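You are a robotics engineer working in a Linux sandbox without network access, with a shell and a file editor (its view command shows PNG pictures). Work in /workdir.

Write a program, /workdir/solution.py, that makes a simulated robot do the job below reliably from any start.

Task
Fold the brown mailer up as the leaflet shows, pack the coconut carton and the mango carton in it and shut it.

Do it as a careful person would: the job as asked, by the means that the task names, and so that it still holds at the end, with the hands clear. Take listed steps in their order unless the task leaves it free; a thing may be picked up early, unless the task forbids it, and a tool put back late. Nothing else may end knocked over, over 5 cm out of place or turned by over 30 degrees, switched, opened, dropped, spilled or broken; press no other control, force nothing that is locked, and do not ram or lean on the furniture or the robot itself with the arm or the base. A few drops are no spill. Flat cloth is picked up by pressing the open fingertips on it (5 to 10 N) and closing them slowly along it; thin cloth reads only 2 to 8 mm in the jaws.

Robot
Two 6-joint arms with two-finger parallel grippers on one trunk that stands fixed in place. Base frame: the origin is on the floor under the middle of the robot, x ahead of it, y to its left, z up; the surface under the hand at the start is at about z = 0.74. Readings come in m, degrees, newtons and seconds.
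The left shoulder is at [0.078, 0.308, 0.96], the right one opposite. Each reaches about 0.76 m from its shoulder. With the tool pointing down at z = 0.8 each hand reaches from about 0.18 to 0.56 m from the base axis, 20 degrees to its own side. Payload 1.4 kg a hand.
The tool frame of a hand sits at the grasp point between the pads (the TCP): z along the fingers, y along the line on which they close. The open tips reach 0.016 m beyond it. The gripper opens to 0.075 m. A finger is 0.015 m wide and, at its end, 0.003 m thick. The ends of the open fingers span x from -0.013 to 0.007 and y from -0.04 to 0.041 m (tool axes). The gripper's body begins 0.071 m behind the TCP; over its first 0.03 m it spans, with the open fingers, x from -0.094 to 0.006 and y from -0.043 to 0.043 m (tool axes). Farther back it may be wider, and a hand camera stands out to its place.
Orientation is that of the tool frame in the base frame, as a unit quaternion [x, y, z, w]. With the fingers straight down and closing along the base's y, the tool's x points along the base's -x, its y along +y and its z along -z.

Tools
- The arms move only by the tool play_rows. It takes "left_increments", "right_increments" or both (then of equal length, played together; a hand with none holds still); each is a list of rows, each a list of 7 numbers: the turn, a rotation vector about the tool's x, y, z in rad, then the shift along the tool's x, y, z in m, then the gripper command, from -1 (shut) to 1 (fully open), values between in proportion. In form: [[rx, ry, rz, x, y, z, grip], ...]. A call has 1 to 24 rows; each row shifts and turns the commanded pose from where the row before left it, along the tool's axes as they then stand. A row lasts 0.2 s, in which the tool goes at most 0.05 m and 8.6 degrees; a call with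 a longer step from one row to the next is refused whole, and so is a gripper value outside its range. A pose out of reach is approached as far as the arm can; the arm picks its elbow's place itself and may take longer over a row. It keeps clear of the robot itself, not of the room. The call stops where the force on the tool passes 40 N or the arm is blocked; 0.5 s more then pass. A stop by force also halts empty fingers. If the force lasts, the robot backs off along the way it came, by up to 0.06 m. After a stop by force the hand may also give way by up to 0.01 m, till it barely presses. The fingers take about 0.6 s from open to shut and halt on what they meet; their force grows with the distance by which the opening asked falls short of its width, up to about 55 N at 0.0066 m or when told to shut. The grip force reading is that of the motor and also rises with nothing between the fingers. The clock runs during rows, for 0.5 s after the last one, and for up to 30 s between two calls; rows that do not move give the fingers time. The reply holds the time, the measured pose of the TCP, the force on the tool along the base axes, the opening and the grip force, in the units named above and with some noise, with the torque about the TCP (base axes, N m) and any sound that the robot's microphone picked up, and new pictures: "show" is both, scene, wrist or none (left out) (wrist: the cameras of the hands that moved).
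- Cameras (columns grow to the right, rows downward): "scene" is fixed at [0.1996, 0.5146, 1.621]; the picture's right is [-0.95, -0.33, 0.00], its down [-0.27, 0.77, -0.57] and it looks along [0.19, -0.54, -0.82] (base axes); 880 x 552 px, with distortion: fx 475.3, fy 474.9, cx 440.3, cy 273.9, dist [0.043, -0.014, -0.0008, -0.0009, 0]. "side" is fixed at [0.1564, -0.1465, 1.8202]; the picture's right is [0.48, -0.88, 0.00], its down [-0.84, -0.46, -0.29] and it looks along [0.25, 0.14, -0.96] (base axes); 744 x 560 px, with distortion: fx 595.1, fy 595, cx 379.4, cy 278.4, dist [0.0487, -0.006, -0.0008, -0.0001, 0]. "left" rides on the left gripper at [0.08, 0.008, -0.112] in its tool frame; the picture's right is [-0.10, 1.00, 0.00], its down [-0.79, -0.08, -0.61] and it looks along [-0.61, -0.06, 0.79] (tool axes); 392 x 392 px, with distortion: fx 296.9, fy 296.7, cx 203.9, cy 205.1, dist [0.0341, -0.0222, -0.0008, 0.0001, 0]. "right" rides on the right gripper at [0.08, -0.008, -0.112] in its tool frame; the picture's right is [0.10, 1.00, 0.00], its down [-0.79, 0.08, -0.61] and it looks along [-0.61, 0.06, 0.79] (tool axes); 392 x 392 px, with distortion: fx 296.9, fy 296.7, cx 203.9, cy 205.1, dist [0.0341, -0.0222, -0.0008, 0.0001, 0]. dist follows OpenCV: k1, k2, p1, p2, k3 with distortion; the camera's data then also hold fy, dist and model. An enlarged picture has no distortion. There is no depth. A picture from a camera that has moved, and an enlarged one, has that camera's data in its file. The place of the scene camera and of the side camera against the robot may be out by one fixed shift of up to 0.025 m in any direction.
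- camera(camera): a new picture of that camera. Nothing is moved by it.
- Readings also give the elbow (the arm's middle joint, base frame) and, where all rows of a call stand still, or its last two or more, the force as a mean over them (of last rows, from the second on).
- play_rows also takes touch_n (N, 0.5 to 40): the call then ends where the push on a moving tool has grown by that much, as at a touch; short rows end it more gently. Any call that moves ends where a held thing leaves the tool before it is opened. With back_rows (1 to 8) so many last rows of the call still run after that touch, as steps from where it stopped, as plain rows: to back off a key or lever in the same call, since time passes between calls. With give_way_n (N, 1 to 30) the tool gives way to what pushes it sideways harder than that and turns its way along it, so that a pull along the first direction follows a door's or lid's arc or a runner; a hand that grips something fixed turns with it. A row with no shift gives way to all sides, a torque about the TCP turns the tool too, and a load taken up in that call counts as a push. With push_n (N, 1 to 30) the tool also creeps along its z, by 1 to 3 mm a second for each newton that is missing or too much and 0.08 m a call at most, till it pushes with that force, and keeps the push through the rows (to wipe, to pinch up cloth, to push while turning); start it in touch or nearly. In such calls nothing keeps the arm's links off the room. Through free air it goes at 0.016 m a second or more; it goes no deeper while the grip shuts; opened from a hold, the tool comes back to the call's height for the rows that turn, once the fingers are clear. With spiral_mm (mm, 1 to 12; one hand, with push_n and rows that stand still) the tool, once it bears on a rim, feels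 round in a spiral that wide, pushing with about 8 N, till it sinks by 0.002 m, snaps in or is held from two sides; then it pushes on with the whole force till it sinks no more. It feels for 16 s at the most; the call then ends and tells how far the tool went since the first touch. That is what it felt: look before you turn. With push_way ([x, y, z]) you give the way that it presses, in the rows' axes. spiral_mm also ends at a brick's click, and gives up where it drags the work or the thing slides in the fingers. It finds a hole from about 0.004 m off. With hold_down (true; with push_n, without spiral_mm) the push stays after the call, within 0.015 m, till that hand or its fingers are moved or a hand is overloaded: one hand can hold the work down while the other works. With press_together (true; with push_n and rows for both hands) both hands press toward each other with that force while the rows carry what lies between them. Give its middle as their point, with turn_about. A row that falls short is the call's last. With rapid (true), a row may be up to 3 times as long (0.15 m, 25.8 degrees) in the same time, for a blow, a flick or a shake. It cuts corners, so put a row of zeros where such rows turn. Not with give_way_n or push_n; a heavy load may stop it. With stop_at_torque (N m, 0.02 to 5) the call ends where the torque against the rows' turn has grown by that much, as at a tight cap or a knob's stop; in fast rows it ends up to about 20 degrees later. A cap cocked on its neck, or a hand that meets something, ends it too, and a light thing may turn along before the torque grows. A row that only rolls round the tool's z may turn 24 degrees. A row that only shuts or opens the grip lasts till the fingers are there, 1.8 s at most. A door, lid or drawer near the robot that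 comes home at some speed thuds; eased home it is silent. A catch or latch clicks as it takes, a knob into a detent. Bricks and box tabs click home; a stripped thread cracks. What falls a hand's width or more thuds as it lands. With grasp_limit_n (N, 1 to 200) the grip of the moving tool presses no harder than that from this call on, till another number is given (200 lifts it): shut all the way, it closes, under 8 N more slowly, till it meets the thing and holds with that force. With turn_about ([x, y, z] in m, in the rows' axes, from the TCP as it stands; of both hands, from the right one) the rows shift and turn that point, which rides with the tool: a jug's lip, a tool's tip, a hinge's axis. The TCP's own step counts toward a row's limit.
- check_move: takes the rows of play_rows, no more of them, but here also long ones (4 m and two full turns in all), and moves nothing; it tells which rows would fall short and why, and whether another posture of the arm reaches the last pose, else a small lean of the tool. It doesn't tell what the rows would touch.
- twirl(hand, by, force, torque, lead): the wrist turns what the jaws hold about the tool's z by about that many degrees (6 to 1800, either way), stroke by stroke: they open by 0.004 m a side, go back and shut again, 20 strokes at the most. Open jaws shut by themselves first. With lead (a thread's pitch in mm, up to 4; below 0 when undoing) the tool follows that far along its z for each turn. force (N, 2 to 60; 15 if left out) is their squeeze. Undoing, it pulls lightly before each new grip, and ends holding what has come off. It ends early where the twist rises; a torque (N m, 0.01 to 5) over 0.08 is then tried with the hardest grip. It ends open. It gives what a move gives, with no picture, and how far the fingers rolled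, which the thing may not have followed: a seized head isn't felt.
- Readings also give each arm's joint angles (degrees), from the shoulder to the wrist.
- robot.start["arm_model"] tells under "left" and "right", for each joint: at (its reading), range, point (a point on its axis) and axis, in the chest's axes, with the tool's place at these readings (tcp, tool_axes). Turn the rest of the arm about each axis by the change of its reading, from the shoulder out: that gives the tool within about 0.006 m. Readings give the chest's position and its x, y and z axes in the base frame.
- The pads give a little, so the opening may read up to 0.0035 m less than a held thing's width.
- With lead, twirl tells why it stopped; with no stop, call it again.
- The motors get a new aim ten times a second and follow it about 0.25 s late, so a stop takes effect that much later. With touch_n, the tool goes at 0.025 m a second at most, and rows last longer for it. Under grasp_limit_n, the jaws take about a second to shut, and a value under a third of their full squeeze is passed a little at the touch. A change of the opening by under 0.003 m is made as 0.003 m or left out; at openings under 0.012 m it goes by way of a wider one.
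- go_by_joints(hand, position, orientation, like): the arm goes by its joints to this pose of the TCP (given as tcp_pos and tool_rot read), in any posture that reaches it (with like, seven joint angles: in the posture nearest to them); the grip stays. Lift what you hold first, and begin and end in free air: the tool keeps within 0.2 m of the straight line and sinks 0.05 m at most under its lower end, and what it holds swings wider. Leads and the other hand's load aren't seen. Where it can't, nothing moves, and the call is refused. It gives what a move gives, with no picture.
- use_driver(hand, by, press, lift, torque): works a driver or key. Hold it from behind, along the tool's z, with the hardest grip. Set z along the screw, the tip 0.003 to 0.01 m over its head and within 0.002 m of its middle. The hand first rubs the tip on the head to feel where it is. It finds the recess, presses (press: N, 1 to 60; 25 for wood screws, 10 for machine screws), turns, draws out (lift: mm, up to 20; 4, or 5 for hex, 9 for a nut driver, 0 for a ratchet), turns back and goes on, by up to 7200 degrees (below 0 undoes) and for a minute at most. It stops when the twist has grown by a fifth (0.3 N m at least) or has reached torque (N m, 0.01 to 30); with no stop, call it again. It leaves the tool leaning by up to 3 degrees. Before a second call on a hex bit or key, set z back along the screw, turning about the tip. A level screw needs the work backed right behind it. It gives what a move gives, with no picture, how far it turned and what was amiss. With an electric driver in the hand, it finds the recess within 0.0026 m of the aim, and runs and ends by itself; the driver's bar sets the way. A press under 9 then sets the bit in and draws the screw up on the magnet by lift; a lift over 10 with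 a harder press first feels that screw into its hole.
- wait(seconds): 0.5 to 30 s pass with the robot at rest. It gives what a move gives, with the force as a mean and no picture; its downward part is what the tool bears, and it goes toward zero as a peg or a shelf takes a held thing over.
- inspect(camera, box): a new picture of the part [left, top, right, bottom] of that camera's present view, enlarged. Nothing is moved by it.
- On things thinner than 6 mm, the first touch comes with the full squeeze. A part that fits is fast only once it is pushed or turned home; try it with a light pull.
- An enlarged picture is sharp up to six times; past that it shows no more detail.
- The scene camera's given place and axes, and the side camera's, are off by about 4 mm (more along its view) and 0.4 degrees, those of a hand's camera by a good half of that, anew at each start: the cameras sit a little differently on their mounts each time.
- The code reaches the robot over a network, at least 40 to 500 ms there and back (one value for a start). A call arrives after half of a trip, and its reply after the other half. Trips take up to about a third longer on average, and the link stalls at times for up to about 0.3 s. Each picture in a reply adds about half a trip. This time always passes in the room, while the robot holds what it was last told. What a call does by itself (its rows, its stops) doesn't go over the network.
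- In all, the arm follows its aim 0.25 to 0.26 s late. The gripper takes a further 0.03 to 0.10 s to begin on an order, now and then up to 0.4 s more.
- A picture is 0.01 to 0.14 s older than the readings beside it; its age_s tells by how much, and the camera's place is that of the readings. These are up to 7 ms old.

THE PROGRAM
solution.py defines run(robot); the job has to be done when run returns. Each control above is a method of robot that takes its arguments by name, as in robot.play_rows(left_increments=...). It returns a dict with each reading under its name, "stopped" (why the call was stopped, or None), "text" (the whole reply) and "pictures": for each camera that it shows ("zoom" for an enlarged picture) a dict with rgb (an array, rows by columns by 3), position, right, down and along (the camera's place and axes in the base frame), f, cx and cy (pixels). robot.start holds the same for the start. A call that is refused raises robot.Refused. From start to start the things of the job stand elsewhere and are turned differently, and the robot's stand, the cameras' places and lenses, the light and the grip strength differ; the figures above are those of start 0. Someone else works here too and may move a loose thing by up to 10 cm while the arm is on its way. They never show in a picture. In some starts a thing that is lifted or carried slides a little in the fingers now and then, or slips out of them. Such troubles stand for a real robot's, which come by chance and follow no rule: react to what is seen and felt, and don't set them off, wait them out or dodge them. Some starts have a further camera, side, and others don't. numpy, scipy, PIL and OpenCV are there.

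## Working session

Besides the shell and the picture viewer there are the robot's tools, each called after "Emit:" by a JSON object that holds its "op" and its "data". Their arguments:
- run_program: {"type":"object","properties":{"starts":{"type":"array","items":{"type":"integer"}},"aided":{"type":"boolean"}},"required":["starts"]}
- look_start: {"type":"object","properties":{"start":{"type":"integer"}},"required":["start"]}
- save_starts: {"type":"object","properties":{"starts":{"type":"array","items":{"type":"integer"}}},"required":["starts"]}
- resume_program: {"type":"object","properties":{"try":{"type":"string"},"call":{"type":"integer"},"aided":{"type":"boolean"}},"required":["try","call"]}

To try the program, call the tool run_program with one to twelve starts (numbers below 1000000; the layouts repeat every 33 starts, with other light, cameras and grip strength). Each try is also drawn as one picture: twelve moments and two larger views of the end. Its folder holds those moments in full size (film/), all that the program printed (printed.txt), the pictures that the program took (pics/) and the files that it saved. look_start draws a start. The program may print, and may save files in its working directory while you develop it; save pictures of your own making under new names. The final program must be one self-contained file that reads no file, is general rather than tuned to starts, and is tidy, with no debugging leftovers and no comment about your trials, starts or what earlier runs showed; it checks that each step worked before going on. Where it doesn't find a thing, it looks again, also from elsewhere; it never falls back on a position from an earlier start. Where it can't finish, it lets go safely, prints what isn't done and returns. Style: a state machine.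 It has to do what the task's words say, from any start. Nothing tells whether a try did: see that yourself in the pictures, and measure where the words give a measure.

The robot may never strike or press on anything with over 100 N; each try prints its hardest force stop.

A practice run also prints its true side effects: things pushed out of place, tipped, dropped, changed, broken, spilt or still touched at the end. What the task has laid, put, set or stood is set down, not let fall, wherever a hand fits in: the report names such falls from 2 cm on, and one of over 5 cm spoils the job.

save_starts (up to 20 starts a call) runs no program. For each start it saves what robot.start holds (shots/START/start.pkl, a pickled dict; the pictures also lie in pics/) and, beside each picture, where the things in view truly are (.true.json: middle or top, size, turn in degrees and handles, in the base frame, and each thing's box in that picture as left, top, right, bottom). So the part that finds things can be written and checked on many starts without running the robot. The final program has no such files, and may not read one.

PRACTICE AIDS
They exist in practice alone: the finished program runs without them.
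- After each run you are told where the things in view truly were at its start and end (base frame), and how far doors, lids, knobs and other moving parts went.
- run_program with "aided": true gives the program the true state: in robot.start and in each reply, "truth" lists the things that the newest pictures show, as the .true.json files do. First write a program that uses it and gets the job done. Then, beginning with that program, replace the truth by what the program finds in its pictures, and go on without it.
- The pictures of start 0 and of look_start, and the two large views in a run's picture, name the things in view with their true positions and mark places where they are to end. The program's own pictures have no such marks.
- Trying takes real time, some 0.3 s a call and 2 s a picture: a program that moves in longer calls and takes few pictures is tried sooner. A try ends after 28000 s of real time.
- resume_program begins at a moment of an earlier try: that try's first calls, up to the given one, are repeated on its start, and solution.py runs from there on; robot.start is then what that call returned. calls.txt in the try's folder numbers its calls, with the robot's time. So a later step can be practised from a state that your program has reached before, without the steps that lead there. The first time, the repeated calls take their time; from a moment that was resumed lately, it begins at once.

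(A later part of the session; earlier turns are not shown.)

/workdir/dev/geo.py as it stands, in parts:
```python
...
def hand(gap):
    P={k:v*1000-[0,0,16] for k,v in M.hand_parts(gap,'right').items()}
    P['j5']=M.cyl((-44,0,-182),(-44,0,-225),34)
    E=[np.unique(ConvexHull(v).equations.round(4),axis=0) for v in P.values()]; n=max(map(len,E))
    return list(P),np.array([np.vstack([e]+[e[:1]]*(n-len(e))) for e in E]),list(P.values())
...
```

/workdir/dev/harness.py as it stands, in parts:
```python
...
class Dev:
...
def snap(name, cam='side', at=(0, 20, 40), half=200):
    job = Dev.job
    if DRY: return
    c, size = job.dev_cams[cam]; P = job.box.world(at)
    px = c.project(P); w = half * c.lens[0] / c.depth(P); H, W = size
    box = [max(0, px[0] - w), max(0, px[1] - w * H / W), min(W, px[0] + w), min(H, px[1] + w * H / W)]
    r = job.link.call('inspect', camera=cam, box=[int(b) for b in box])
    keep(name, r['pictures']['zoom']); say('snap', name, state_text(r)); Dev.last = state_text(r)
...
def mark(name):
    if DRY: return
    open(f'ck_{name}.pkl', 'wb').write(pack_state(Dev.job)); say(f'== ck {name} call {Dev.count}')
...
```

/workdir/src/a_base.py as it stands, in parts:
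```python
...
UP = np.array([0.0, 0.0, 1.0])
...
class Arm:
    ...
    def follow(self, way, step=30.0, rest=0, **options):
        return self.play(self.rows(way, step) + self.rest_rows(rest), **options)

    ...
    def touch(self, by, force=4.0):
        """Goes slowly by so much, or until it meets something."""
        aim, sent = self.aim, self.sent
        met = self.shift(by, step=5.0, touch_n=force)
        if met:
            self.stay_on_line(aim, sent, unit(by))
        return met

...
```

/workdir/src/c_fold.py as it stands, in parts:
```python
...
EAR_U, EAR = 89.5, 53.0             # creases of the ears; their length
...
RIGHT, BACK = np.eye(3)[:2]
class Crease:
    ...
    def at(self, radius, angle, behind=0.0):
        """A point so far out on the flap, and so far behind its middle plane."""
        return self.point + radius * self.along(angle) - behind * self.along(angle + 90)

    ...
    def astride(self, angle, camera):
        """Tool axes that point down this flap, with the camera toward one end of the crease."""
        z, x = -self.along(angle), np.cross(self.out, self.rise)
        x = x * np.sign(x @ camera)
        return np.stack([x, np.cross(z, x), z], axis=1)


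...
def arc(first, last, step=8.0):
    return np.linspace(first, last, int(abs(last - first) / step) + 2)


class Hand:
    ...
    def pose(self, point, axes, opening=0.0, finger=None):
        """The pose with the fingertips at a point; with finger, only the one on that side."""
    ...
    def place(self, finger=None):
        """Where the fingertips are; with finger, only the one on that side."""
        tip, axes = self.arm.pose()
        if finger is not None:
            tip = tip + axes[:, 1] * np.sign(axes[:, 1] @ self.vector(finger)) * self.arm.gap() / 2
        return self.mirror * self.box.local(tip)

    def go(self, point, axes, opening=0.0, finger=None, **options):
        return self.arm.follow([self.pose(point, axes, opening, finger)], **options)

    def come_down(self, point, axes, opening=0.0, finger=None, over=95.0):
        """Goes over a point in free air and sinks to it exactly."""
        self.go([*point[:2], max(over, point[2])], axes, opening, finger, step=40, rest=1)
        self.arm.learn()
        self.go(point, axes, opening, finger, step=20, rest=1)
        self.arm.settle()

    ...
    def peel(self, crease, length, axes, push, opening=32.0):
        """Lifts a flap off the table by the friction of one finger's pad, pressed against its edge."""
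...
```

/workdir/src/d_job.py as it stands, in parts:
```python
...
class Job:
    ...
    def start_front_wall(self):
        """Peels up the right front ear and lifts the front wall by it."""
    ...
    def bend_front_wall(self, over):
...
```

```bash
cd /workdir; cat src/b_see.py src/c_fold.py src/d_job.py
```

```text
# ---------------------------------------------------------------- pictures

CARD = 2.6              # thickness of the board
# Edges of the right half of the flat blank against the table, counter-clockwise; then its slots.
BLANK_EDGES = (
    [(11, -120.3), (90.5, -120.3), (90.5, -118.5), (118, -116.5), (142.5, -102), (142.5, -64), (139, -60.4)],
    [(143, -58.4), (157.3, -58.4), (157.3, -54.5), (224.8, -51.2), (224.8, -41)],
    [(224.8, -19), (224.8, 19)],
    [(224.8, 41), (224.8, 51.2), (157.3, 54.5), (157.3, 58.4), (143, 58.4)],
    [(139, 60.4), (142.5, 64), (142.5, 102), (118, 116.5), (100, 117.8)],
    [(100, 128.5), (110, 136), (120, 146), (128, 157), (136, 170), (136, 205), (82, 224.5), (82, 230.5)],
    [(77, 232), (77, 266), (75, 275), (70, 282), (62, 286), (55, 287), (0, 287)],
    [(84.4, 18), (84.4, 42), (88.9, 42), (88.9, 18), (84.4, 18)],
    [(84.4, -42), (84.4, -18), (88.9, -18), (88.9, -42), (84.4, -42)],
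)
# A finger's section: distance from its tip, reach of its slanted side, thickness.
FINGER_SHAPE = ((0, -5, 3), (8, -13, 4), (30, -36, 8), (42, -50, 14), (60, -76, 22), (68, -94, 25), (78, -94, 25))


def edge_samples(lines, step):
    """Points along the lines and their mirror images, with outward normals."""
    points, normals = [], []
    for line in lines:
        for a, b in zip(np.array(line, float), np.array(line[1:], float)):
            count = int(np.linalg.norm(b - a) / step)
            du, dv = unit(b - a)
            for share in (np.arange(count) + 0.5) / max(count, 1):
                u, v = a + share * (b - a)
                points += [(u, v, CARD), (-u, v, CARD)]
                normals += [(dv, -du, 0), (-dv, -du, 0)]
    return np.array(points), np.array(normals)


BLANK_POINTS, BLANK_NORMALS = edge_samples(BLANK_EDGES, 4.0)


def hand_shape(gap):
    """Convex pieces of a gripper, from its fingertips in tool axes."""
    pieces = [[(x, sign * (gap / 2 + y), -back) for back, slant, thick in pair
               for x in (slant, 6.5) for y in (0, thick)]
              for sign in (1, -1) for pair in zip(FINGER_SHAPE, FINGER_SHAPE[1:])]
    pieces.append([(x, y, z) for x in (-94, 6) for y in (-46, 46) for z in (-117, -78)])
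    return np.array(pieces, float)


class Camera:
    """A pinhole camera with distortion; the rows of axes are right, down and along."""

    def __init__(self, origin, axes, lens):
        self.origin, self.axes, self.lens = origin, axes, lens

    @classmethod
    def of(cls, picture):
        lens = (picture["f"], picture.get("fy", picture["f"]), picture["cx"], picture["cy"],
                *picture.get("dist", (0, 0, 0, 0, 0)))
        return cls(np.array(picture["position"]) * 1000 - TABLE,
                   np.array([picture["right"], picture["down"], picture["along"]]), lens)

    def moved(self, change, pivot):
        turn = rotation(change[:3])
        return Camera(pivot + turn @ (self.origin - pivot) + change[3:], self.axes @ turn.T, self.lens)

    def depth(self, points):
        return (points - self.origin) @ self.axes[2]

    def project(self, points):
        fx, fy, cx, cy, k1, k2, p1, p2, k3 = self.lens
        seen = (points - self.origin) @ self.axes.T
        depth = np.maximum(seen[..., 2], 5.0)
        x, y = seen[..., 0] / depth, seen[..., 1] / depth
        r2 = np.minimum(x * x + y * y, 1.5)
        scale = 1 + r2 * (k1 + r2 * (k2 + r2 * k3))
        return np.stack([fx * (x * scale + 3 * p2 * x * x + 2 * p1 * x * y + p2 * y * y) + cx,
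                         fy * (y * scale + 3 * p1 * y * y + 2 * p2 * x * y + p1 * x * x) + cy], axis=-1)


class View:
    """A picture, its camera, and where the robot hides the scene in it."""

    def __init__(self, picture):
        self.rgb = np.asarray(picture["rgb"])
        self.camera = Camera.of(picture)
        self.log = np.log(cv2.GaussianBlur(self.rgb.astype(np.float32), (0, 0), 1.0) + 4)
        red, green, blue = np.moveaxis(self.log, 2, 0)
        self.cardness = 3 * green - red - blue
        self.hidden = np.zeros(self.rgb.shape[:2], np.uint8)

    def hide(self, pieces, margin):
        mask = np.zeros_like(self.hidden)
        for piece in pieces:
            outline = np.clip(self.camera.project(piece), -5000, 5000).astype(np.int32)
            cv2.fillConvexPoly(mask, cv2.convexHull(outline), 1)
        self.hidden |= cv2.dilate(mask, np.ones((2 * margin + 1,) * 2, np.uint8))

    def sample(self, image, pixels):
        return map_coordinates(image, [pixels[..., 1], pixels[..., 0]], order=1, mode="nearest")

    def clear(self, pixels):
        return map_coordinates(self.hidden, [pixels[..., 1], pixels[..., 0]], order=0, cval=1) == 0


def across_edges(camera, points, normals):
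    """Pixels of edge points on the table, and the outward directions across the edges there."""
    pixels = camera.project(points)
    along = camera.project(points + np.cross(UP, normals)) - pixels
    across = along[:, ::-1] * [1, -1] / np.linalg.norm(along, axis=1, keepdims=True)
    outward = np.sign(((camera.project(points + normals) - pixels) * across).sum(axis=1))
    return pixels, across * outward[:, None]


def peak(profiles):
    """Place (in samples, between them too) and height of each row's maximum."""
    index = profiles[:, 1:-1].argmax(axis=1) + 1
    before, top, after = (profiles[np.arange(len(index)), index + k] for k in (-1, 0, 1))
    return index + np.clip((after - before) / np.maximum(4 * top - 2 * before - 2 * after, 1e-6), -1, 1), top


def fit_outline(view, frame, pivot, start, spread, windows):
    """The change of the camera's pose that lays the flat blank's outline on its picture.

    Returns the change, its information matrix, and how many of how many edge points agree."""
    points, normals = frame.world(BLANK_POINTS), BLANK_NORMALS @ frame.axes.T
    change = np.array(start, float)
    for window in windows:
        camera = view.camera.moved(change, pivot)
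        pixels, across = across_edges(camera, points, normals)
        seen = view.clear(pixels) & (camera.depth(points) > 50)
        if seen.sum() < 20:
            return change, np.zeros((6, 6)), 0, 1
        pixels, across = pixels[seen], across[seen]
        offsets = np.arange(-window - 2, window + 2.1, 0.5)
        grid = pixels[:, None] + offsets[:, None] * across[:, None]
        values, clear = view.sample(view.cardness, grid), view.clear(grid)
        place, height = peak((values[:, :-4] - values[:, 4:]) * (clear[:, :-4] & clear[:, 4:]))
        found = height > 0.08
        edges = (pixels + (offsets[2] + place[:, None] / 2) * across)[found]
        used, across = points[seen][found], across[found]

        def misfit(x):
            off = ((view.camera.moved(x, pivot).project(used) - edges) * across).sum(axis=1)
            return np.r_[off, (x - start) / spread * window / 4]

        fit = least_squares(misfit, change, loss="cauchy", f_scale=window / 6, x_scale=spread)
        change = fit.x
    return change, fit.jac.T @ fit.jac * 2, int((np.abs(fit.fun[:-6]) < 1.2).sum()), int(seen.sum())


def coarse_turn(view, frame, change, pivot, reach):
    """Adds to a camera's change the pan and tilt, of up to reach pixels, that best match the outline."""
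    camera = view.camera.moved(change, pivot)
    points = frame.world(BLANK_POINTS)
    pixels, across = across_edges(camera, points, BLANK_NORMALS @ frame.axes.T)
    ahead = camera.depth(points) > 50
    steps = np.arange(-reach, reach + 1, 3)
    slides = np.stack(np.meshgrid(steps, steps), axis=-1).reshape(-1, 1, 2)
    inner, outer = pixels[ahead] - 5 * across[ahead] + slides, pixels[ahead] + 5 * across[ahead] + slides
    contrast = np.clip(view.sample(view.cardness, inner) - view.sample(view.cardness, outer), -0.3, 0.3)
    right, down = slides[(contrast * view.clear(inner) * view.clear(outer)).sum(axis=1).argmax(), 0]
    turn = (camera.axes[0] * down - camera.axes[1] * right) / camera.lens[0]
    return change + np.r_[turn, np.cross(turn, pivot - camera.origin)]


class Calibration:
    """Both arms' error models and the flat blank's place, from hand-camera pictures of the blank."""

    def __init__(self, arms, frame, doubt):
        self.arms, self.first, self.frame = arms, frame, frame
        self.size = len(ARM_SPREAD)
        self.normal = np.diag(1 / np.r_[ARM_SPREAD, ARM_SPREAD, doubt / 250, doubt, doubt] ** 2)
        self.pull = np.zeros(2 * self.size + 3)
        self.values = self.pull.copy()

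    def add(self, arm, view):
        """Takes in one picture; tells whether the blank was recognised in it."""
        tip, axes = arm.reading()
        terms = np.zeros((6, len(self.values)))
        first = self.size * self.arms.index(arm)
        terms[:, first:first + self.size] = error_terms(arm.side, tip, axes)
        terms[:, -3] = -np.r_[UP, np.cross(UP, tip - self.first.origin)]
        terms[3:5, -2:] = -np.eye(2)
        expected = terms @ self.values
        spread = np.array([0.06] * 3 + [10.0] * 3)
        for start in (expected, coarse_turn(view, self.first, expected, tip, 48)):
            change, information, agree, seen = fit_outline(view, self.first, tip, start, spread,
                                                           (24, 18, 13, 9, 6, 4, 3, 3))
            if agree > max(50, 0.75 * seen):
                break
        else:
            return False
        weight = np.linalg.inv(np.linalg.inv(information) + np.diag([0.0035 ** 2] * 3 + [0.6 ** 2] * 3))
        self.normal += terms.T @ weight @ terms
        self.pull += terms.T @ weight @ change
        self.values = np.linalg.solve(self.normal, self.pull)
        for k, each in enumerate(self.arms):
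            each.model = self.values[k * self.size:(k + 1) * self.size]
        yaw, x, y = self.values[-3:]
        self.frame = Frame(self.first.x + x, self.first.y + y, self.first.yaw + np.degrees(yaw))
        return True


# ---------------------------------------------------------------- the mailer's creases

HINGE_Z = CARD / 2
WALL_V, WALL = 56.5, 63.5           # creases of the front and back wall; their height
EAR_U, EAR = 89.5, 53.0             # creases of the ears; their length
SIDE_U, SIDE = 93.2, 63.1           # creases of the outer side walls; their height
RIM, INNER = 6.7, 62.0              # width of a side wall's top; height of the inner wall
RIGHT, BACK = np.eye(3)[:2]


class Crease:
    """A fold line: a point on it, the way its flap lies at 0 degrees, and the way it rises."""

    def __init__(self, point, out, rise):
        self.point, self.out, self.rise = (np.array(each, float) for each in (point, out, rise))

    def along(self, angle):
        return self.out * cosd(angle) + self.rise * sind(angle)

    def at(self, radius, angle, behind=0.0):
        """A point so far out on the flap, and so far behind its middle plane."""
        return self.point + radius * self.along(angle) - behind * self.along(angle + 90)

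    def beside(self, angle, radius, u):
        """The crease of a flap on this one's side edge."""
        return Crease([u, *self.at(radius, angle)[1:]], RIGHT, self.along(angle + 90))

    def astride(self, angle, camera):
        """Tool axes that point down this flap, with the camera toward one end of the crease."""
        z, x = -self.along(angle), np.cross(self.out, self.rise)
        x = x * np.sign(x @ camera)
        return np.stack([x, np.cross(z, x), z], axis=1)


FRONT_WALL = Crease([0, -WALL_V, HINGE_Z], -BACK, UP)
BACK_WALL = Crease([0, WALL_V, HINGE_Z], BACK, UP)


def arc(first, last, step=8.0):
    return np.linspace(first, last, int(abs(last - first) / step) + 2)


class Hand:
    """An arm in the mailer's frame, mirrored so that u grows toward that arm's own side."""

    def __init__(self, arm, box):
        self.arm, self.box = arm, box
        self.mirror = np.array([arm.side, 1.0, 1.0])

    def vector(self, direction):
        return self.box.axes @ (self.mirror * direction)

    def pose(self, point, axes, opening=0.0, finger=None):
        """The pose with the fingertips at a point; with finger, only the one on that side."""
        x, z = self.vector(axes[:, 0]), self.vector(axes[:, 2])
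        y = np.cross(z, x)
        tip = self.box.world(self.mirror * point)
        if finger is not None:
            tip = tip - y * np.sign(y @ self.vector(finger)) * opening / 2
        return tip, np.stack([x, y, z], axis=1), opening

    def place(self, finger=None):
        """Where the fingertips are; with finger, only the one on that side."""
        tip, axes = self.arm.pose()
        if finger is not None:
            tip = tip + axes[:, 1] * np.sign(axes[:, 1] @ self.vector(finger)) * self.arm.gap() / 2
        return self.mirror * self.box.local(tip)

    def go(self, point, axes, opening=0.0, finger=None, **options):
        return self.arm.follow([self.pose(point, axes, opening, finger)], **options)

    def come_down(self, point, axes, opening=0.0, finger=None, over=95.0):
        """Goes over a point in free air and sinks to it exactly."""
        self.go([*point[:2], max(over, point[2])], axes, opening, finger, step=40, rest=1)
        self.arm.learn()
        self.go(point, axes, opening, finger, step=20, rest=1)
        self.arm.settle()

    def rise(self, to=100.0):
        self.arm.shift(UP * max(0.0, to - self.place()[2]))

    def press(self, u, v, axes, force=28.0):
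        """Holds the mailer's floor down with the closed fingertips."""
        self.come_down([u, v, 20], axes)
        self.arm.touch(-30 * UP)
        self.arm.hold_down(force)

    def peel(self, crease, length, axes, push, opening=32.0):
        """Lifts a flap off the table by the friction of one finger's pad, pressed against its edge."""
        for inward in push + np.arange(4) * 2:
            self.come_down(crease.at(length + 5, 0, -16), axes, opening, crease.out, over=40)
            self.arm.touch(-28 * UP, 3.0)
            level = (self.place(crease.out) - crease.point) @ crease.rise - 2.0
            way = [(length + 3, 0), (length - 15, 0)] + [(length - inward, lift) for lift in (1, 3, 5, 7, 9, 12, 15, 18, 21)]
            self.arm.follow([self.pose(crease.at(radius, 0, -level - lift), axes, opening, crease.out)
                             for radius, lift in way], step=4)
            if (self.place(crease.out) - crease.point) @ crease.out > length - inward + 7:
                return
            self.rise(40)
        raise Failed("a flap didn't come up off the table")


# ---------------------------------------------------------------- the job

class Job:
    def __init__(self, robot):
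        self.link = Link(robot)
        self.arms = [Arm(self.link, "left"), Arm(self.link, "right")]
        self.box = None

    def hands(self, side=1):
        """The hand of that side, and the other."""
        left, right = (Hand(arm, self.box) for arm in self.arms)
        return (right, left) if side > 0 else (left, right)

    def park(self, arm):
        tip = arm.target()[0]
        arm.move([*tip[:2], max(tip[2], 150)])
        arm.move([300, -400 * arm.side, 200], attitude(180), step=45)

    def wrist_view(self, arm):
        picture = self.link.call("camera", camera=arm.name)["pictures"][arm.name]
        view = View(picture)
        tip, axes = arm.reading()
        view.hide(tip + hand_shape(arm.gap()) @ axes.T, 9)
        return view

    def calibrate(self, doubt=20.0):
        calibration = Calibration(self.arms, self.box, doubt)
        for side in (-1, 1):
            for u, v, z, camera, lean, toward in (
                    (110, 0, 130, 270, 0, 0), (30, -110, 70, 0, 12, 270), (40, -10, 70, 0, 15, 270),
                    (100, -50, 60, 0, 45, 0), (130, 85, 60, 270, 12, 0), (90, 30, 70, 270, 40, 275),
                    (215, 0, 60, 270, 12, 0), (130, 0, 80, 270, 60, 345), (80, 0, 70, 270, 25, 270),
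                    (20, 30, 80, 315, 0, 0)):
                hand = self.hands(side)[0]
                hand.go([u, v, z], attitude(camera, lean, toward), OPEN, rest=2)
                calibration.add(hand.arm, self.wrist_view(hand.arm))
                self.box = calibration.frame
            self.park(hand.arm)

    def start_front_wall(self):
        """Peels up the right front ear and lifts the front wall by it."""
        hand, holder = self.hands(1)
        holder.press(55, 28, attitude(300))
        ear, axes = FRONT_WALL.beside(0, 33, EAR_U), attitude(270, 14, 0)
        hand.go(ear.at(45, 0, -100), axes, 32, step=40)
        hand.peel(ear, EAR, axes, 26)

        def pose(angle, opening, radius=26):
            ear = FRONT_WALL.beside(angle, 38, EAR_U)
            return hand.pose(ear.at(radius, 52), ear.astride(52, FRONT_WALL.along(angle)), opening)

        hand.arm.follow([hand.pose(ear.at(27, 0, -24), axes, 32, RIGHT), pose(0, 12)], step=5)
        hand.arm.follow([pose(0, 0)], rest=3)
        hand.arm.follow([pose(angle, 0) for angle in arc(0, 36, 4)], rest=5)
        hand.arm.follow([pose(angle, 0) for angle in arc(36, 17, 6)] + [pose(17, 24)] * 2 + [pose(17, 24, 75)], step=12)
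        hand.rise(70)

    def bend_front_wall(self, over):
        hand, holder = self.hands(1)
        crease = Crease([50, -WALL_V, HINGE_Z], -BACK, UP)

        def pose(angle, radius=44):
            axes = spin(RIGHT, 14) @ attitude(0, np.interp(angle, (40, 100), (0, 24)), 0)
            return hand.pose(crease.at(radius, angle, 2), axes, 32, crease.out)

        hand.arm.follow([hand.pose([150, -115, 90], attitude(0, 14, 270), 32)], step=40)
        hand.come_down(crease.at(72, 0, -7), attitude(0, 14, 270), 32, crease.out, over=60)
        start = [hand.pose(crease.at(radius, 0, -z), attitude(0, 14, 270), 32, crease.out)
                 for radius, z in ((42, 9), (34, 20), (30, 28))]
        hand.arm.follow(start, step=4)
        stroke = [pose(angle) for angle in arc(50, over)]
        hand.arm.follow(stroke, step=8, rest=8)
        hand.arm.follow(stroke[:3:-1] + [pose(70, 50)], step=8)
        hand.rise()

    def drag(self, spots, frames, force=7.0):
        """Slides the flat blank through the frames with each hand's fingertips pressed on a spot of it."""
        ways = {}
        for arm, spot in zip(self.arms, spots):
            axes = attitude(180 + 15 * arm.side)
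            tips = [frame.world([*spot, 0]) for frame in frames]
            arm.follow([(tips[0] + 110 * UP, axes, 0.0)], step=40, rest=1)
            arm.learn()
            arm.move(tips[0] + 20 * UP, rest=1)
            arm.settle(2.0)
            arm.touch(-35 * UP)
            lag = 1.5 * force * unit(tips[-1] - tips[-2])
            tips = tips[:1] * 4 + tips[1:] + [tips[-1] + lag] * 3 + tips[-1:]
            ways[arm] = [(tip + arm.target()[0][2] * UP, axes, 0.0) for tip in tips]
        self.link.play({arm: arm.rows(way, 0, 1) for arm, way in ways.items()}, push_n=force)
        for arm in self.arms:
            arm.stay_on_line(arm.aim, arm.sent, -UP, force / STIFFNESS)
        self.link.play({arm: arm.rows([(way[-1][0] + 100 * UP, *way[-1][1:])], 0, 4) for arm, way in ways.items()})
```

```bash
cd /workdir; cat dev/harness.py dev/build.py dev/sheet.py dev/last.sh; cat dev/dry.py
```

```text
# ======== DEV HARNESS ========
import pickle, base64, zlib, time as _time
np.set_printoptions(precision=1, suppress=True, linewidth=170)
OUT = {}; DATA = []
def say(*a):
    with open('log.txt', 'a') as f: print(*a, file=f)
def truth(r): return {t['name'].replace('brown mailer', 'm'): t for t in r.get('truth') or []}
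SHORT = {'m front wall': 'front', 'm back wall': 'back', 'm lid': 'lid', 'm tuck flap': 'tuck'}
for _n, _s in (('left', 'L'), ('right', 'R')):
    SHORT.update({f'm {_n} outer wall': 'out' + _s, f'm {_n} wall top': 'top' + _s, f'm {_n} inner wall': 'in' + _s,
                  f'm {_n} front ear': 'fe' + _s, f'm {_n} back ear': 'be' + _s, f'm {_n} lid wing': 'w' + _s})
def true_angles(r): return {SHORT.get(k, k): v['now'] for k, v in truth(r).items() if 'now' in v}
def true_frame(r):
    t = truth(r); m = t.get('m')
    if not m: return None
    yaw = m['yaw']
    for a, b in (('right inner wall', 'left inner wall'), ('right outer wall', 'left outer wall')):
        if 'm ' + a in t and 'm ' + b in t and (a[6] == 'o' or max(abs(v['now']) for k, v in t.items() if 'now' in v) < 1):
            key = 'pivot' if a[6] == 'o' else 'centre'
            d = np.array(t['m ' + a][key]) - t['m ' + b][key]; yaw = np.degrees(np.arctan2(d[1], d[0])); break
    return Frame(m['centre'][0] * 1000, m['centre'][1] * 1000, yaw)
def state_text(r):
    m = truth(r).get('m')
    return ('[%d %d %d %.0f/%d] ' % (*np.round(np.array(m['centre']) * 1000 - TABLE), m['yaw'], m['tilt']) if m else '') + \
        ' '.join(f'{k}={v:.0f}' for k, v in sorted(true_angles(r).items()) if abs(v) > 1.5)
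class Dev:
    all = False; job = None; quiet = False; count = 0; last = ''
_call = Link.call
def call(self, name, **kw):
    r = _call(self, name, **kw); Dev.count += 1; job = Dev.job
    if name == 'play_rows' and job is not None:
        for arm in job.arms:
            if arm.name + '_increments' in kw:
                DATA.append((arm.side, arm.sent, arm.reading(), arm.force(), np.array(r[arm.name + '_torque']), bool(r['stopped']), Dev.count))
                tip, axes = arm.pose(); B = job.box or Frame(0, 0, 0)
                f = lambda v, n=0: ' '.join(f'{x:.{n}f}' for x in v)
                st = state_text(r); snd = [l[:150] for l in r['text'].split('\n') if 'sound' in l.lower() or arm.name + ' hand out of reach' in l]
                line = f"#{Dev.count} {r['time_s']:.0f}s {arm.name[0]} tip {f(B.local(tip))} |e {f((tip - arm.target()[0]) @ B.axes)} |F {f(arm.force() @ B.axes)} |g {arm.gap():.0f}" + \
                    (' STOP' if r['stopped'] else '') + (' ' + str(r['stopped'])[:70] if r['stopped'] and 'touch_n' not in kw else '') + ' ' + ' '.join(snd)
                if Dev.quiet and not (r['stopped'] and 'touch_n' not in kw) and not snd:
                    with open('full.txt', 'a') as g: print(line, st, file=g)
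                    continue
                with open('full.txt', 'a') as g: print(line, st, file=g)
                if len(kw[arm.name + '_increments']) > 2 or st != Dev.last or r['stopped'] or Dev.all: say(line, st if st != Dev.last else '')
                Dev.last = st
    return r
Link.call = call
def snap(name, cam='side', at=(0, 20, 40), half=200):
    job = Dev.job
    if DRY: return
    c, size = job.dev_cams[cam]; P = job.box.world(at)
    px = c.project(P); w = half * c.lens[0] / c.depth(P); H, W = size
    box = [max(0, px[0] - w), max(0, px[1] - w * H / W), min(W, px[0] + w), min(H, px[1] + w * H / W)]
    r = job.link.call('inspect', camera=cam, box=[int(b) for b in box])
    keep(name, r['pictures']['zoom']); say('snap', name, state_text(r)); Dev.last = state_text(r)
def keep(name, picture):
    job = Dev.job
    OUT[name] = dict(picture, truth=job.link.readings.get('truth'), box=job.box and (job.box.x, job.box.y, job.box.yaw),
                     arms=[(a.reading(), a.gap(), a.model.copy()) for a in job.arms])
def pack_state(job):
    robot = job.link.robot; job.link.robot = None; job.link.readings.pop('pictures', None)
    import io
    class P(pickle.Pickler):
        def reducer_override(self, o):
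            if isinstance(o, type) and o.__module__ == Job.__module__: return (eval, (o.__name__, 'G'))
            return NotImplemented
    def enc(o, memo={}):
        if isinstance(o, (list, tuple)): return type(o)(enc(x, memo) for x in o)
        if isinstance(o, dict): return {k: enc(v, memo) for k, v in o.items()}
        if type(o).__module__ == Job.__module__:
            if id(o) not in memo:
                memo[id(o)] = d = {'__cls__': type(o).__name__}; d.update(enc(o.__dict__, memo))
            return memo[id(o)]
        return o
    blob = pickle.dumps((enc(job, {}), Dev.count)); job.link.robot = robot
    return blob
def unpack_state(blob, robot):
    memo = {}
    def dec(o):
        if isinstance(o, (list, tuple)): return type(o)(dec(x) for x in o)
        if isinstance(o, dict):
            if '__cls__' not in o: return {k: dec(v) for k, v in o.items()}
            if id(o) not in memo:
                memo[id(o)] = x = object.__new__(globals()[o['__cls__']])
                x.__dict__.update({k: dec(v) for k, v in o.items() if k != '__cls__'})
            return memo[id(o)]
        return o
    data, Dev.count = pickle.loads(blob); job = dec(data); job.link.robot = robot
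    return job
def mark(name):
    if DRY: return
    open(f'ck_{name}.pkl', 'wb').write(pack_state(Dev.job)); say(f'== ck {name} call {Dev.count}')
DRY = False
def dev_job(robot):
    if RESUME: job = unpack_state(zlib.decompress(base64.b64decode(RESUME)), robot)
    else:
        job = Job(robot)
        job.dev_cams = {k: (Camera.of(p), p['rgb'].shape[:2]) for k, p in robot.start.get('pictures', {}).items() if k in ('side', 'scene')}
    Dev.job = job
    return job
def run(robot):
    job = dev_job(robot)
    try: experiment(job)
    except Failed as e: say('FAILED', e)
    finally: pickle.dump(OUT, open('out.pkl', 'wb')); pickle.dump(DATA, open('data.pkl', 'wb'))
def tipsnap(name, arm, half=36):
    if DRY: return
    r = Dev.job.link.call('inspect', camera=arm.name, box=[int(v) for v in (204 - half, 181 - half * 0.75, 204 + half, 181 + half * 0.75)])
    keep(name, r['pictures']['zoom'])
"""build.py exp.py [run ckname]"""
import sys,glob,base64,zlib,pickle
src=''.join(open(f).read() for f in sorted(glob.glob('/workdir/src/*.py')))
res='None'
if len(sys.argv)>2:
    d=sorted(glob.glob('/workdir/runs/%s*'%sys.argv[2]))[0]; b=open(f'{d}/ck_{sys.argv[3]}.pkl','rb').read()
    res=repr(base64.b64encode(zlib.compress(b)).decode()); print('resume try',d.split('/')[-1],'call',pickle.loads(b)[1])
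open('/workdir/solution.py','w').write(src+open('/workdir/dev/harness.py').read()+'RESUME = '+res+'\n'+open(sys.argv[1]).read())
import sys,pickle,cv2,numpy as np,glob
run=sorted(glob.glob('/workdir/runs/*'))[-1] if sys.argv[1]=='-' else glob.glob('/workdir/runs/%s*'%sys.argv[1])[0]
o=pickle.load(open(run+'/out.pkl','rb'))
cols=int(sys.argv[2]); W=int(sys.argv[3]); keys=sys.argv[4:] or list(o)
H=int(W*0.72); ims=[]
for k in keys:
    im=o[k]['rgb']; sc=min(W/im.shape[1],H/im.shape[0]); im=cv2.resize(im,None,fx=sc,fy=sc,interpolation=cv2.INTER_AREA)
    im=(255*(im/255.)**0.75).astype(np.uint8)
    c=np.zeros((H,W,3),np.uint8); c[:im.shape[0],:im.shape[1]]=im[:H,:W]
    cv2.putText(c,k,(4,16),0,0.55,(255,255,0),2); ims.append(c)
while len(ims)%cols: ims.append(np.zeros((H,W,3),np.uint8))
cv2.imwrite('/tmp/a.png',np.vstack([np.hstack(ims[i:i+cols]) for i in range(0,len(ims),cols)])[:,:,::-1])
#!/bin/bash
d=$(ls -d /workdir/runs/* | tail -1); echo $d; cat $d/log.txt | tail -${1:-60} | cut -c1-200
"""ideal robot: runs solution.py's experiment, reports hand-hand, table, slab clearance and joint room"""
import sys,os,numpy as np,pickle
sys.path.insert(0,'/workdir/dev'); import model as M
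from scipy.spatial.transform import Rotation as Rot
os.makedirs('/tmp/dry',exist_ok=True); os.chdir('/tmp/dry'); open('log.txt','w')
G={'__name__':'sol'}; exec(open('/workdir/solution.py').read(),G); G['DRY']=True
SLAB={'slab':M.box((-0.1,0.165),(-0.44,0.44),(0.81,0.872)),'pole':M.cyl((0,0,0.86),(0,0,1.6),0.04)}
class Fake:
    class Refused(Exception): pass
    def __init__(s):
        s.start=pickle.load(open('/workdir/shots/32/start.pkl','rb')); s.start.pop('pictures'); s.n=0; s.t=0; s.load(s.start); s.frames=[]
    def load(s,r):
        s.P={h:[np.array(r[h+'_tcp_pos']),Rot.from_quat(r[h+'_tool_rot']).as_matrix(),r[h+'_finger_gap']*1000] for h in('left','right')}
    def reply(s,stop=None):
        r=dict(stopped=stop,text='',time_s=s.t,pictures={})
        for h,(p,R,g) in s.P.items(): r.update({h+'_tcp_pos':p,h+'_tool_rot':Rot.from_matrix(R).as_quat(),h+'_finger_gap':g/1000,h+'_contact_force':np.zeros(3),h+'_grasp_force':0,h+'_torque':np.zeros(3)})
        return r
    def wait(s,seconds): s.t+=seconds; return s.reply()
    def play_rows(s,left_increments=None,right_increments=None,**kw):
        s.n+=1; worst={}; stop=None
        inc={h:v for h,v in(('left',left_increments),('right',right_increments)) if v}
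        N=len(list(inc.values())[0]); s.t+=0.2*N+0.7
        for i in range(N):
            for h,v in inc.items():
                p,R,g=s.P[h]; r=v[i]; assert np.linalg.norm(r[:3])<0.15 and np.linalg.norm(r[3:6])<0.05,r
                s.P[h]=[p+R@r[3:6],R@Rot.from_rotvec(r[:3]).as_matrix(),(r[6]+1)*37.5]
            if 'touch_n' in kw and any(min(v[:,2].min() for v in M.arm_parts(h,*s.P[h]).values())<0.7415 for h in inc): stop='touch'; break
            if i%2 and i<N-1: continue
            A={h:M.arm_parts(h,*s.P[h]) for h in s.P}
            def note(k,val,w=''):
                if k not in worst or val<worst[k][0]: worst[k]=(round(val),w)
            for c in M.clearance(A['left'],A['right'],0.012)[:1]: note('HANDS',c[0],c[1:])
            for h in inc:
                for c in M.clearance({k:v for k,v in A[h].items() if k!='upper'},SLAB,0.012)[:1]: note('SLAB',c[0],c[1:])
                q,room=M.ik(h,*s.P[h][:2])
                if room<4: note('ROOM',room,q.round())
                for k,v in A[h].items():
                    if k[-2:]!='_0' and v[:,2].min()<0.745: note('TABLE',(v[:,2].min()-0.74)*1000,k)
        s.frames.append({h:list(v) for h,v in s.P.items()})
        if worst: print('call',s.n,[h[0] for h in inc],worst)
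        return s.reply(stop)
G['Hand'].peel=lambda s,c,l,a,p,o=32.,**k: s.arm.follow([s.pose(c.at(r,an,b),a,o,c.out) for r,an,b in((l+5,0,-45),(l+5,0,0),(l,0,0),(l,13,0))])
rb=Fake(); G['RESUME']=None; G['JOINT_FRICTION']=np.zeros(6); job=G['dev_job'](rb)
x=float(sys.argv[1]) if len(sys.argv)>1 else 378
job.box=G['Frame'](x,float(sys.argv[2]) if len(sys.argv)>2 else 0,-90)
G['experiment'](job); print('calls',rb.n,'time',round(rb.t)); pickle.dump(rb.frames,open('frames.pkl','wb'))
```

```bash
cd /workdir; ls runs | tail -5; ls runs/$(ls runs | tail -1); ls start0/pics; cat dev/model.py; cat dev/geo.py | head -80; cat /tmp/e.py
```

```text
025_start32
026_start32
027_start32
028_start32
029_start32
calls.txt
ck_front.pkl
ck_peeled.pkl
data.pkl
film
film.png
full.txt
log.txt
out.pkl
pics
printed.txt
solution.py
000_left.json
000_left.png
000_right.json
000_right.png
000_scene.json
000_scene.png
000_side.json
000_side.png
"""offline geometry: hand, arm, card; viewer"""
import numpy as np, cv2
from scipy.spatial import ConvexHull, cKDTree
from scipy.spatial.transform import Rotation as Rot
exec(open('/workdir/dev/lib0.py').read())
def box(x,y,z): return np.array([[a,b,c] for a in x for b in y for c in z],float)
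def cyl(p,q,r,n=10):
    p,q=np.array(p,float),np.array(q,float); d=unit(q-p); a=unit(np.cross(d,[.3,.5,.81])); b=np.cross(d,a)
    ring=[r*(a*np.cos(t)+b*np.sin(t)) for t in np.arange(n)*2*np.pi/n]
    return np.array([c+k for c in(p,q) for k in ring])
FING=[(0,-5,3),(8,-13,4),(30,-36,8),(42,-50,14),(60,-76,22),(68,-94,25),(78,-94,25)]
def hand_parts(gap,h='left'):
    P={}
    for sg in(1,-1):
        for i,(a,b) in enumerate(zip(FING,FING[1:])):
            P['f%+d_%d'%(sg,i)]=np.array([[x,sg*(gap/2+y),16-s] for s,lo,th in(a,b) for x in(lo,6.5) for y in(0,th)],float)
    P['body']=box((-94,6),(-46,46),(-101,-62))
    P['motor']=cyl((-44,0,-101),(-44,0,-200),31)
    P['plug']=box((-98,-70),(-15,15),(-135,-105))
    P['cam']=box((76,104),np.array((-14,14))+8*SIDE[h],(-138,-108))
    P['stalk']=cyl((-15,0,-135),(85,8*SIDE[h],-125),6,6)
    return {k:v/1000 for k,v in P.items()}
def arm_parts(h,p,R,gap):
    P={k:p+v@R.T for k,v in hand_parts(gap,h).items()}
    q,room=ik(h,p,R); sg=SIDE[h]
    a=np.radians(-sg*q[0]); e=np.array([np.cos(a),np.sin(a),0]); l=np.array([-e[1],e[0],0]); Z=np.array([0,0,1.])
    d=lambda ang: e*np.sin(np.radians(ang))+Z*np.cos(np.radians(ang))
    S=np.array([0.06,0.3*sg,0.96])+0.02*e; E=S+0.264*d(q[1]); J=E+0.2522*d(q[1]+q[2]-13.77)
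    n=d(q[1]+q[2]+q[3]); W=J+0.074*n; a5=d(q[1]+q[2]+q[3]-90)
    P['upper']=cyl(S,E,0.038); P['fore']=cyl(E,J,0.036); P['j4']=cyl(J-l*0.036,J+l*0.036,0.036)
    P['j5']=cyl(W+a5*0.03,W+a5*0.10,0.032); P['j45']=cyl(J,W+a5*0.06,0.03)
    return P
T=2.6
def mir(pts): return [(-x,y) for x,y in pts]
# name: parent, hinge point, axis, outline (flat, mm)
def panels():
    D={'base':(None,None,None,[(-93,-56.5),(93,-56.5),(93,56.5),(-93,56.5)]),
    'front':('base',(0,-56.5),(-1,0),[(-91,-56.5),(-91,-120),(91,-120),(91,-56.5)]),
    'back':('base',(0,56.5),(1,0),[(-91,56.5),(91,56.5),(91,119.5),(-91,119.5)]),
    'lid':('back',(0,119.5),(1,0),[(-83,119.5),(83,119.5),(83,229),(-83,229)]),
    'tuck':('lid',(0,229),(1,0),[(-78,229),(78,229),(78,266),(72,280),(58,286),(-58,286),(-72,280),(-78,266)])}
    for n,sg in(('R',1),('L',-1)):
        f=(lambda p:p) if sg>0 else mir
        D['out'+n]=('base',(93*sg,0),(0,-sg),f([(93,-58),(156.5,-58),(156.5,58),(93,58)]))
        D['top'+n]=('out'+n,(156.5*sg,0),(0,-sg),f([(156.5,-54),(163,-54),(163,54),(156.5,54)]))
        D['in'+n]=('top'+n,(163*sg,0),(0,-sg),f([(163,-54),(224.5,-51),(224.5,51),(163,54)]))
        D['fe'+n]=('front',(89.5*sg,0),(0,-sg),f([(89.5,-60),(89.5,-118),(118,-116),(142.5,-101),(142.5,-64),(139,-60)]))
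        D['be'+n]=('back',(89.5*sg,0),(0,-sg),f([(89.5,60),(139,60),(142.5,64),(142.5,101),(118,116),(89.5,118)]))
        D['w'+n]=('lid',(82*sg,0),(0,-sg),f([(82,122),(96,125),(110,134),(124,149),(136.5,169),(136.5,204),(82,223)]))
    return D
PAN=panels()
def card_frames(ang):
    F={}
    for n,(par,hp,ax,_) in PAN.items():
        if par is None: F[n]=(np.eye(3),np.zeros(3)); continue
        Rp,tp=F[par]; c=np.array([*hp,T/2]); Q=Rot.from_rotvec(np.radians(ang.get(n,0))*np.array([*ax,0.])).as_matrix()
        F[n]=(Rp@Q,tp+Rp@(c-Q@c))
    return F
def card_parts(B,ang):
    F=card_frames(ang); out={}
    for n,(_,_,_,o) in PAN.items():
        R,t=F[n]; P=np.array([[x,y,z] for x,y in o for z in(0,T)])@R.T+t
        out[n]=B.c+P@B.R.T/1000
    return out
def sep(A,B,it=60):
    """distance between two convex point sets (0 if they overlap)"""
    w=A.mean(0)-B.mean(0); S=[]
    for _ in range(it):
        s=A[np.argmin(A@w)]-B[np.argmax(B@w)]
        nw=np.linalg.norm(w)
        if S and nw*nw-w@s<1e-5*nw: return nw
        S.append(s); M=np.array(S)
        from scipy.optimize import nnls
        x,_=nnls(np.vstack([M.T,np.ones(len(M))]),np.array([0,0,0,1.])); x/=x.sum(); w=x@M
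        S=[p for p,k in zip(S,x) if k>1e-9]
        if np.linalg.norm(w)<1e-5: return 0.
    return np.linalg.norm(w)
def clearance(P,Q,lim=0.03):
    res=[]
    cb=lambda A:(A.min(0),A.max(0))
    PB={k:cb(v) for k,v in P.items()};QB={k:cb(v) for k,v in Q.items()}
    for a,A in P.items():
        for b,Bq in Q.items():
            if np.linalg.norm(np.maximum(0,np.maximum(PB[a][0]-QB[b][1],QB[b][0]-PB[a][1])))>lim: continue
            d=sep(A,Bq)
            if d<lim: res.append((round(d*1000),a,b))
    return sorted(res)
def render(groups,centre,az,el,size=420,half=0.22):
    az,el=np.radians([az,el]); f=-np.array([np.cos(az)*np.cos(el),np.sin(az)*np.cos(el),np.sin(el)])
    r=unit(np.cross(f,[0,0,1])); d=np.cross(f,r); M=np.stack([r,d,f])
    im=np.full((size,size,3),235,np.uint8); zb=np.full((size,size),1e9); idb=np.full((size,size),-1); k=0
    for parts,col in groups:
        for name,P in parts.items():
            k+=1; Q=(P-centre)@M.T; Q[:,:2]=Q[:,:2]/half*size/2+size/2
            H=ConvexHull(P,qhull_options='QJ')
            for tri,eq in zip(H.simplices,H.equations):
                nn=M@eq[:3]
                if nn[2]>-1e-3: continue
                t=Q[tri]; x0,y0=np.maximum(t[:,:2].min(0).astype(int),0); x1,y1=np.minimum(t[:,:2].max(0).astype(int)+2,size)
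                if x1<=x0 or y1<=y0: continue
                m=np.zeros((y1-y0,x1-x0),np.uint8); cv2.fillConvexPoly(m,np.round((t[:,:2]-[x0,y0])*8).astype(np.int32),1,shift=3)
                yy,xx=np.mgrid[y0:y1,x0:x1]; sc=half*2/size
                z=np.clip(t[0,2]-((xx-t[0,0])*nn[0]+(yy-t[0,1])*nn[1])*sc/nn[2],t[:,2].min(),t[:,2].max())
                w=(m>0)&(z<zb[y0:y1,x0:x1]); zb[y0:y1,x0:x1][w]=z[w]; idb[y0:y1,x0:x1][w]=k if name[0]!='f' or name[1] not in '+-' else 1000+ord(name[1])
                im[y0:y1,x0:x1][w]=np.array(col)*(0.45+0.55*abs(nn@unit([.3,.6,.75])))
    e=(idb!=np.roll(idb,1,0))|(idb!=np.roll(idb,1,1)); im[e]=0
    return im
def view(B,ang,hands,views=((200,35),(180,0),(90,0)),size=380,half=0.2,cz=60):
    g=[(card_parts(B,ang),(90,170,230))]+[(arm_parts(h,*v),(230,150,120) if h=='left' else (130,220,130)) for h,v in hands.items()]
    return np.hstack([render(g,B(0,0,cz),a,e,size,half) for a,e in views])
"""fast offline clearance in the mailer's frame (mm), right-hand convention"""
import sys; sys.path.insert(0,'/workdir/dev')
import numpy as np, cv2, functools
import model as M
from scipy.spatial import ConvexHull
exec(open('/workdir/src/a_base.py').read())
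np.set_printoptions(precision=1,suppress=True,linewidth=170)
def _pts(o,step=5):
    o=np.array(o,float); P=[a+(b-a)*t for a,b in zip(o,np.roll(o,-1,0)) for t in np.arange(0,1,3/np.linalg.norm(b-a))]
    g=np.mgrid[o[:,0].min():o[:,0].max():step+2,o[:,1].min():o[:,1].max():step+2].reshape(2,-1).T
    P+=[p for p in g if cv2.pointPolygonTest(o.astype(np.float32),tuple(p),False)>0]
    return np.c_[np.array(P),np.full(len(P),1.3)]
PP={n:_pts(v[3]) for n,v in M.PAN.items()}
def cloud(ang,names):
    F=M.card_frames(ang); return np.vstack([PP[n]@F[n][0].T+F[n][1] for n in names])
@functools.lru_cache(None)
def hand(gap):
    P={k:v*1000-[0,0,16] for k,v in M.hand_parts(gap,'right').items()}
    P['j5']=M.cyl((-44,0,-182),(-44,0,-225),34)
    E=[np.unique(ConvexHull(v).equations.round(4),axis=0) for v in P.values()]; n=max(map(len,E))
    return list(P),np.array([np.vstack([e]+[e[:1]]*(n-len(e))) for e in E]),list(P.values())
def clear(tip,axes,gap,C,skip=0,who=False):
    names,E,_=hand(gap); Q=(C-tip)@axes
    if skip: Q=Q[Q[:,2]<-skip]
    Q=Q[(Q[:,2]<30)&(np.abs(Q[:,1])<80+gap/2)&(np.abs(Q[:,0])<135)]
    if not len(Q): return (30,'') if who else 30
    d=(E[...,:3]@Q.T+E[...,3:]).max(1).min(1)-1.3
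    return (min(d.min(),30),names[d.argmin()]) if who else min(d.min(),30)
def low(tip,axes,gap):
    n,_,V=hand(gap); return min((v@axes[2]).min() for k,v in zip(n,V) if k[-2:]!='_0')+tip[2]
def hcloud(tip,axes,gap):
    return _hc(gap)@axes.T+tip
@functools.lru_cache(None)
def _hc(gap):
    P=[]
    for v in hand(gap)[2]:
        for s in ConvexHull(v).simplices:
            a,b,c=v[s]; n=int(max(np.linalg.norm(a-b),np.linalg.norm(a-c),np.linalg.norm(b-c))/9)+1
            P+=[a+(b-a)*i/n+(c-a)*j/n for i in range(n+1) for j in range(n+1-i)]
    P=np.array(P); return P[np.unique((P/5).round(),axis=0,return_index=True)[1]]
def room(tip,axes,x,side=1,y=0,yaw=-90):
    B=Frame(x,y,yaw); return posture(side,B.world(tip),B.axes@axes)[1]
def show(ang,hands,x=400,views=((200,30),(180,0),(90,0)),fn='/tmp/a.png',half=.2,yaw=-90):
    B=Frame(x,0,yaw); H={}
    for h,(tip,axes,gap) in hands.items():
        R=B.axes@axes; H[h]=((B.world(tip)+TABLE-16*R[:,2])/1000,R,gap)
    im=M.view(M.Frame([x/1000,0],yaw),ang,H,views,half=half)
    if fn: cv2.imwrite(fn,im)
    return im
def mirror(u,v,z,cam,lean=0,to=0): return np.array([-u,v,z],float),attitude(180-cam,lean,180-to)
from scipy.spatial import cKDTree
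def _tube(p,q,r):
    d=unit(q-p); a=unit(np.cross(d,[.3,.5,.81])); b=np.cross(d,a); t=np.arange(16)*np.pi/8
    ring=r*(np.outer(np.cos(t),a)+np.outer(np.sin(t),b)); s=np.linspace(0,1,int(np.linalg.norm(q-p)/14)+2)
    return np.vstack([((p+s[:,None]*(q-p))[:,None]+ring).reshape(-1,3),p+ring*.5,q+ring*.5])
def acloud(side,tip,axes,gap,x=365,y=0):
    """whole arm as points in the mailer's frame (unmirrored), and joint room"""
    B=Frame(x,y,-90); J,rm=posture(side,B.world(tip),B.axes@axes)
    E,K,W=J[2][0],J[3][0],J[4][0]; l=J[3][1]; a5=J[4][1]
    P=np.vstack([_tube(E,K,36),_tube(K-36*l,K+36*l,36),_tube(W+30*a5,W+100*a5,32),_tube(K,W+60*a5,30)])
    return np.vstack([B.local(P),hcloud(tip,axes,round(gap))]),rm
def find_holder(work,cards,us,vs,cams,leans=((0,0),),gap=0,x=365,top=8,z=2.6):
    """work: right-hand poses (tip,axes,gap); cards: point clouds. Holder is the left hand (own-side u)."""
    T=cKDTree(np.vstack([acloud(1,*w,x)[0] for w in work])); C=np.vstack(cards); res=[]
    for u in us:
      for v in vs:
        for cam in cams:
          for lean,to in leans:
            tip,A=mirror(u,v,z,cam,lean,to); P,rm=acloud(-1,tip,A,gap,x)
            if rm<0: continue
            c=clear(tip,A,gap,C[C[:,2]>6]); 
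            if c<0: continue
            d=T.query(P,distance_upper_bound=40)[0].min()
            res.append((round(min(d,40)),round(c),round(rm),u,v,cam,lean,to))
    res.sort(key=lambda r:-min(r[0]-6,r[1],r[2]*1.5,14)+0.03*r[6]+0.02*r[3])
    for r in res[:top]: print('hands %d card %d room %d | u %d v %d cam %d lean %d to %d'%r)
exec(open('/workdir/src/c_fold.py').read().replace('CARD / 2','1.3'))
def fpose(point,axes,gap,finger):
    y=axes[:,1]; return np.array(point)-y*np.sign(y@finger)*gap/2,axes,gap
def experiment(job):
    Dev.quiet = True
    job.hands(1)[1].press = None
    _p = Hand.peel
    def peel(self, *a, **k):
        _p(self, *a, **k); Dev.quiet = False; Dev.all = True; say(state_text(job.link.readings))
    Hand.peel = peel
    job.start_front_wall()
    mark('peeled'); Dev.all = False
    job.bend_front_wall(146)
    snap('front'); mark('front')
```

View /workdir/start0/pics/000_side.png

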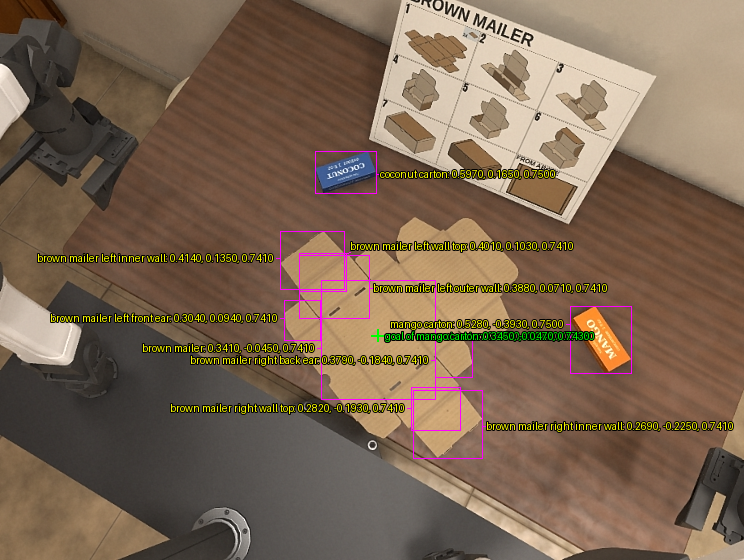

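```bash
cd /workdir; python - <<'E'
import re
s=open('src/c_fold.py').read()
i=s.index('    def peel(')
s=s[:i]+'''    def peel(self, crease, length, axes, push, opening=32.0):
        """Bends a flap up off the table by the friction of one finger's pad, pressed against its edge."""
        self.come_down(crease.at(length + 5, 0, -16), axes, opening, crease.out, over=40)
        self.arm.touch(-28 * UP, 3.0)
        level = (self.place(crease.out) - crease.point) @ crease.rise - 2.0
        way = [(length + 3, 0), (length - 15, 0)] + [(length - push, lift) for lift in (1, 3, 5, 7, 9, 12, 15, 18, 21)]
        way += [(length - push - 3, 24), (length - push - 6, 27), (length - push - 8, 30)]
        self.arm.follow([self.pose(crease.at(radius, 0, -level - lift), axes, opening, crease.out)
                         for radius, lift in way], step=4, rest=5)
        self.go(crease.at(length + 14, 0, -level - 16), axes, opening, crease.out, step=12)

    def scoop(self, crease, length, angle, camera, opening=32.0):
        """Gets one finger under a flap that stands a little open, and swings it up between the jaws."""
        axes = crease.astride(min(angle, 52), camera)
        self.come_down(crease.at(length + 8, 0, -12), axes, opening, crease.out, over=12)
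        self.arm.touch(-22 * UP, 3.0)
        level = (self.place(crease.out) - crease.point) @ crease.rise
        way = [self.pose(crease.at(radius, 0, -level - lift), axes, opening, crease.out)
               for radius, lift in ((length + 4, 1), (length - 12, 1))]
        way += [self.pose(crease.at(length - 14, a, 1), crease.astride(max(a, 52), camera), opening, crease.out)
                for a in arc(10, angle)]
        self.arm.follow(way, step=6)
'''
open('src/c_fold.py','w').write(s)
s=open('src/d_job.py').read()
s=s.replace('''        hand.arm.follow([hand.pose(ear.at(27, 0, -24), axes, 32, RIGHT), pose(0, 12)], step=5)
''','''        hand.scoop(ear, EAR, 52, -BACK)
        hand.arm.follow([pose(0, 12)], step=5)
''')
open('src/d_job.py','w').write(s)
E
cat > /tmp/e.py <<'E'
def experiment(job):
    Dev.all = True
    job.start_front_wall()
    mark('peeled'); Dev.all = False
    job.bend_front_wall(146)
    snap('front'); mark('front')
E
python dev/build.py /tmp/e.py 019 canon; python dev/dry.py
```

```text
resume try 019_start32 call 113
call 10 ['r'] {'TABLE': (5, 'f-1_1')}
calls 22 time 49
```

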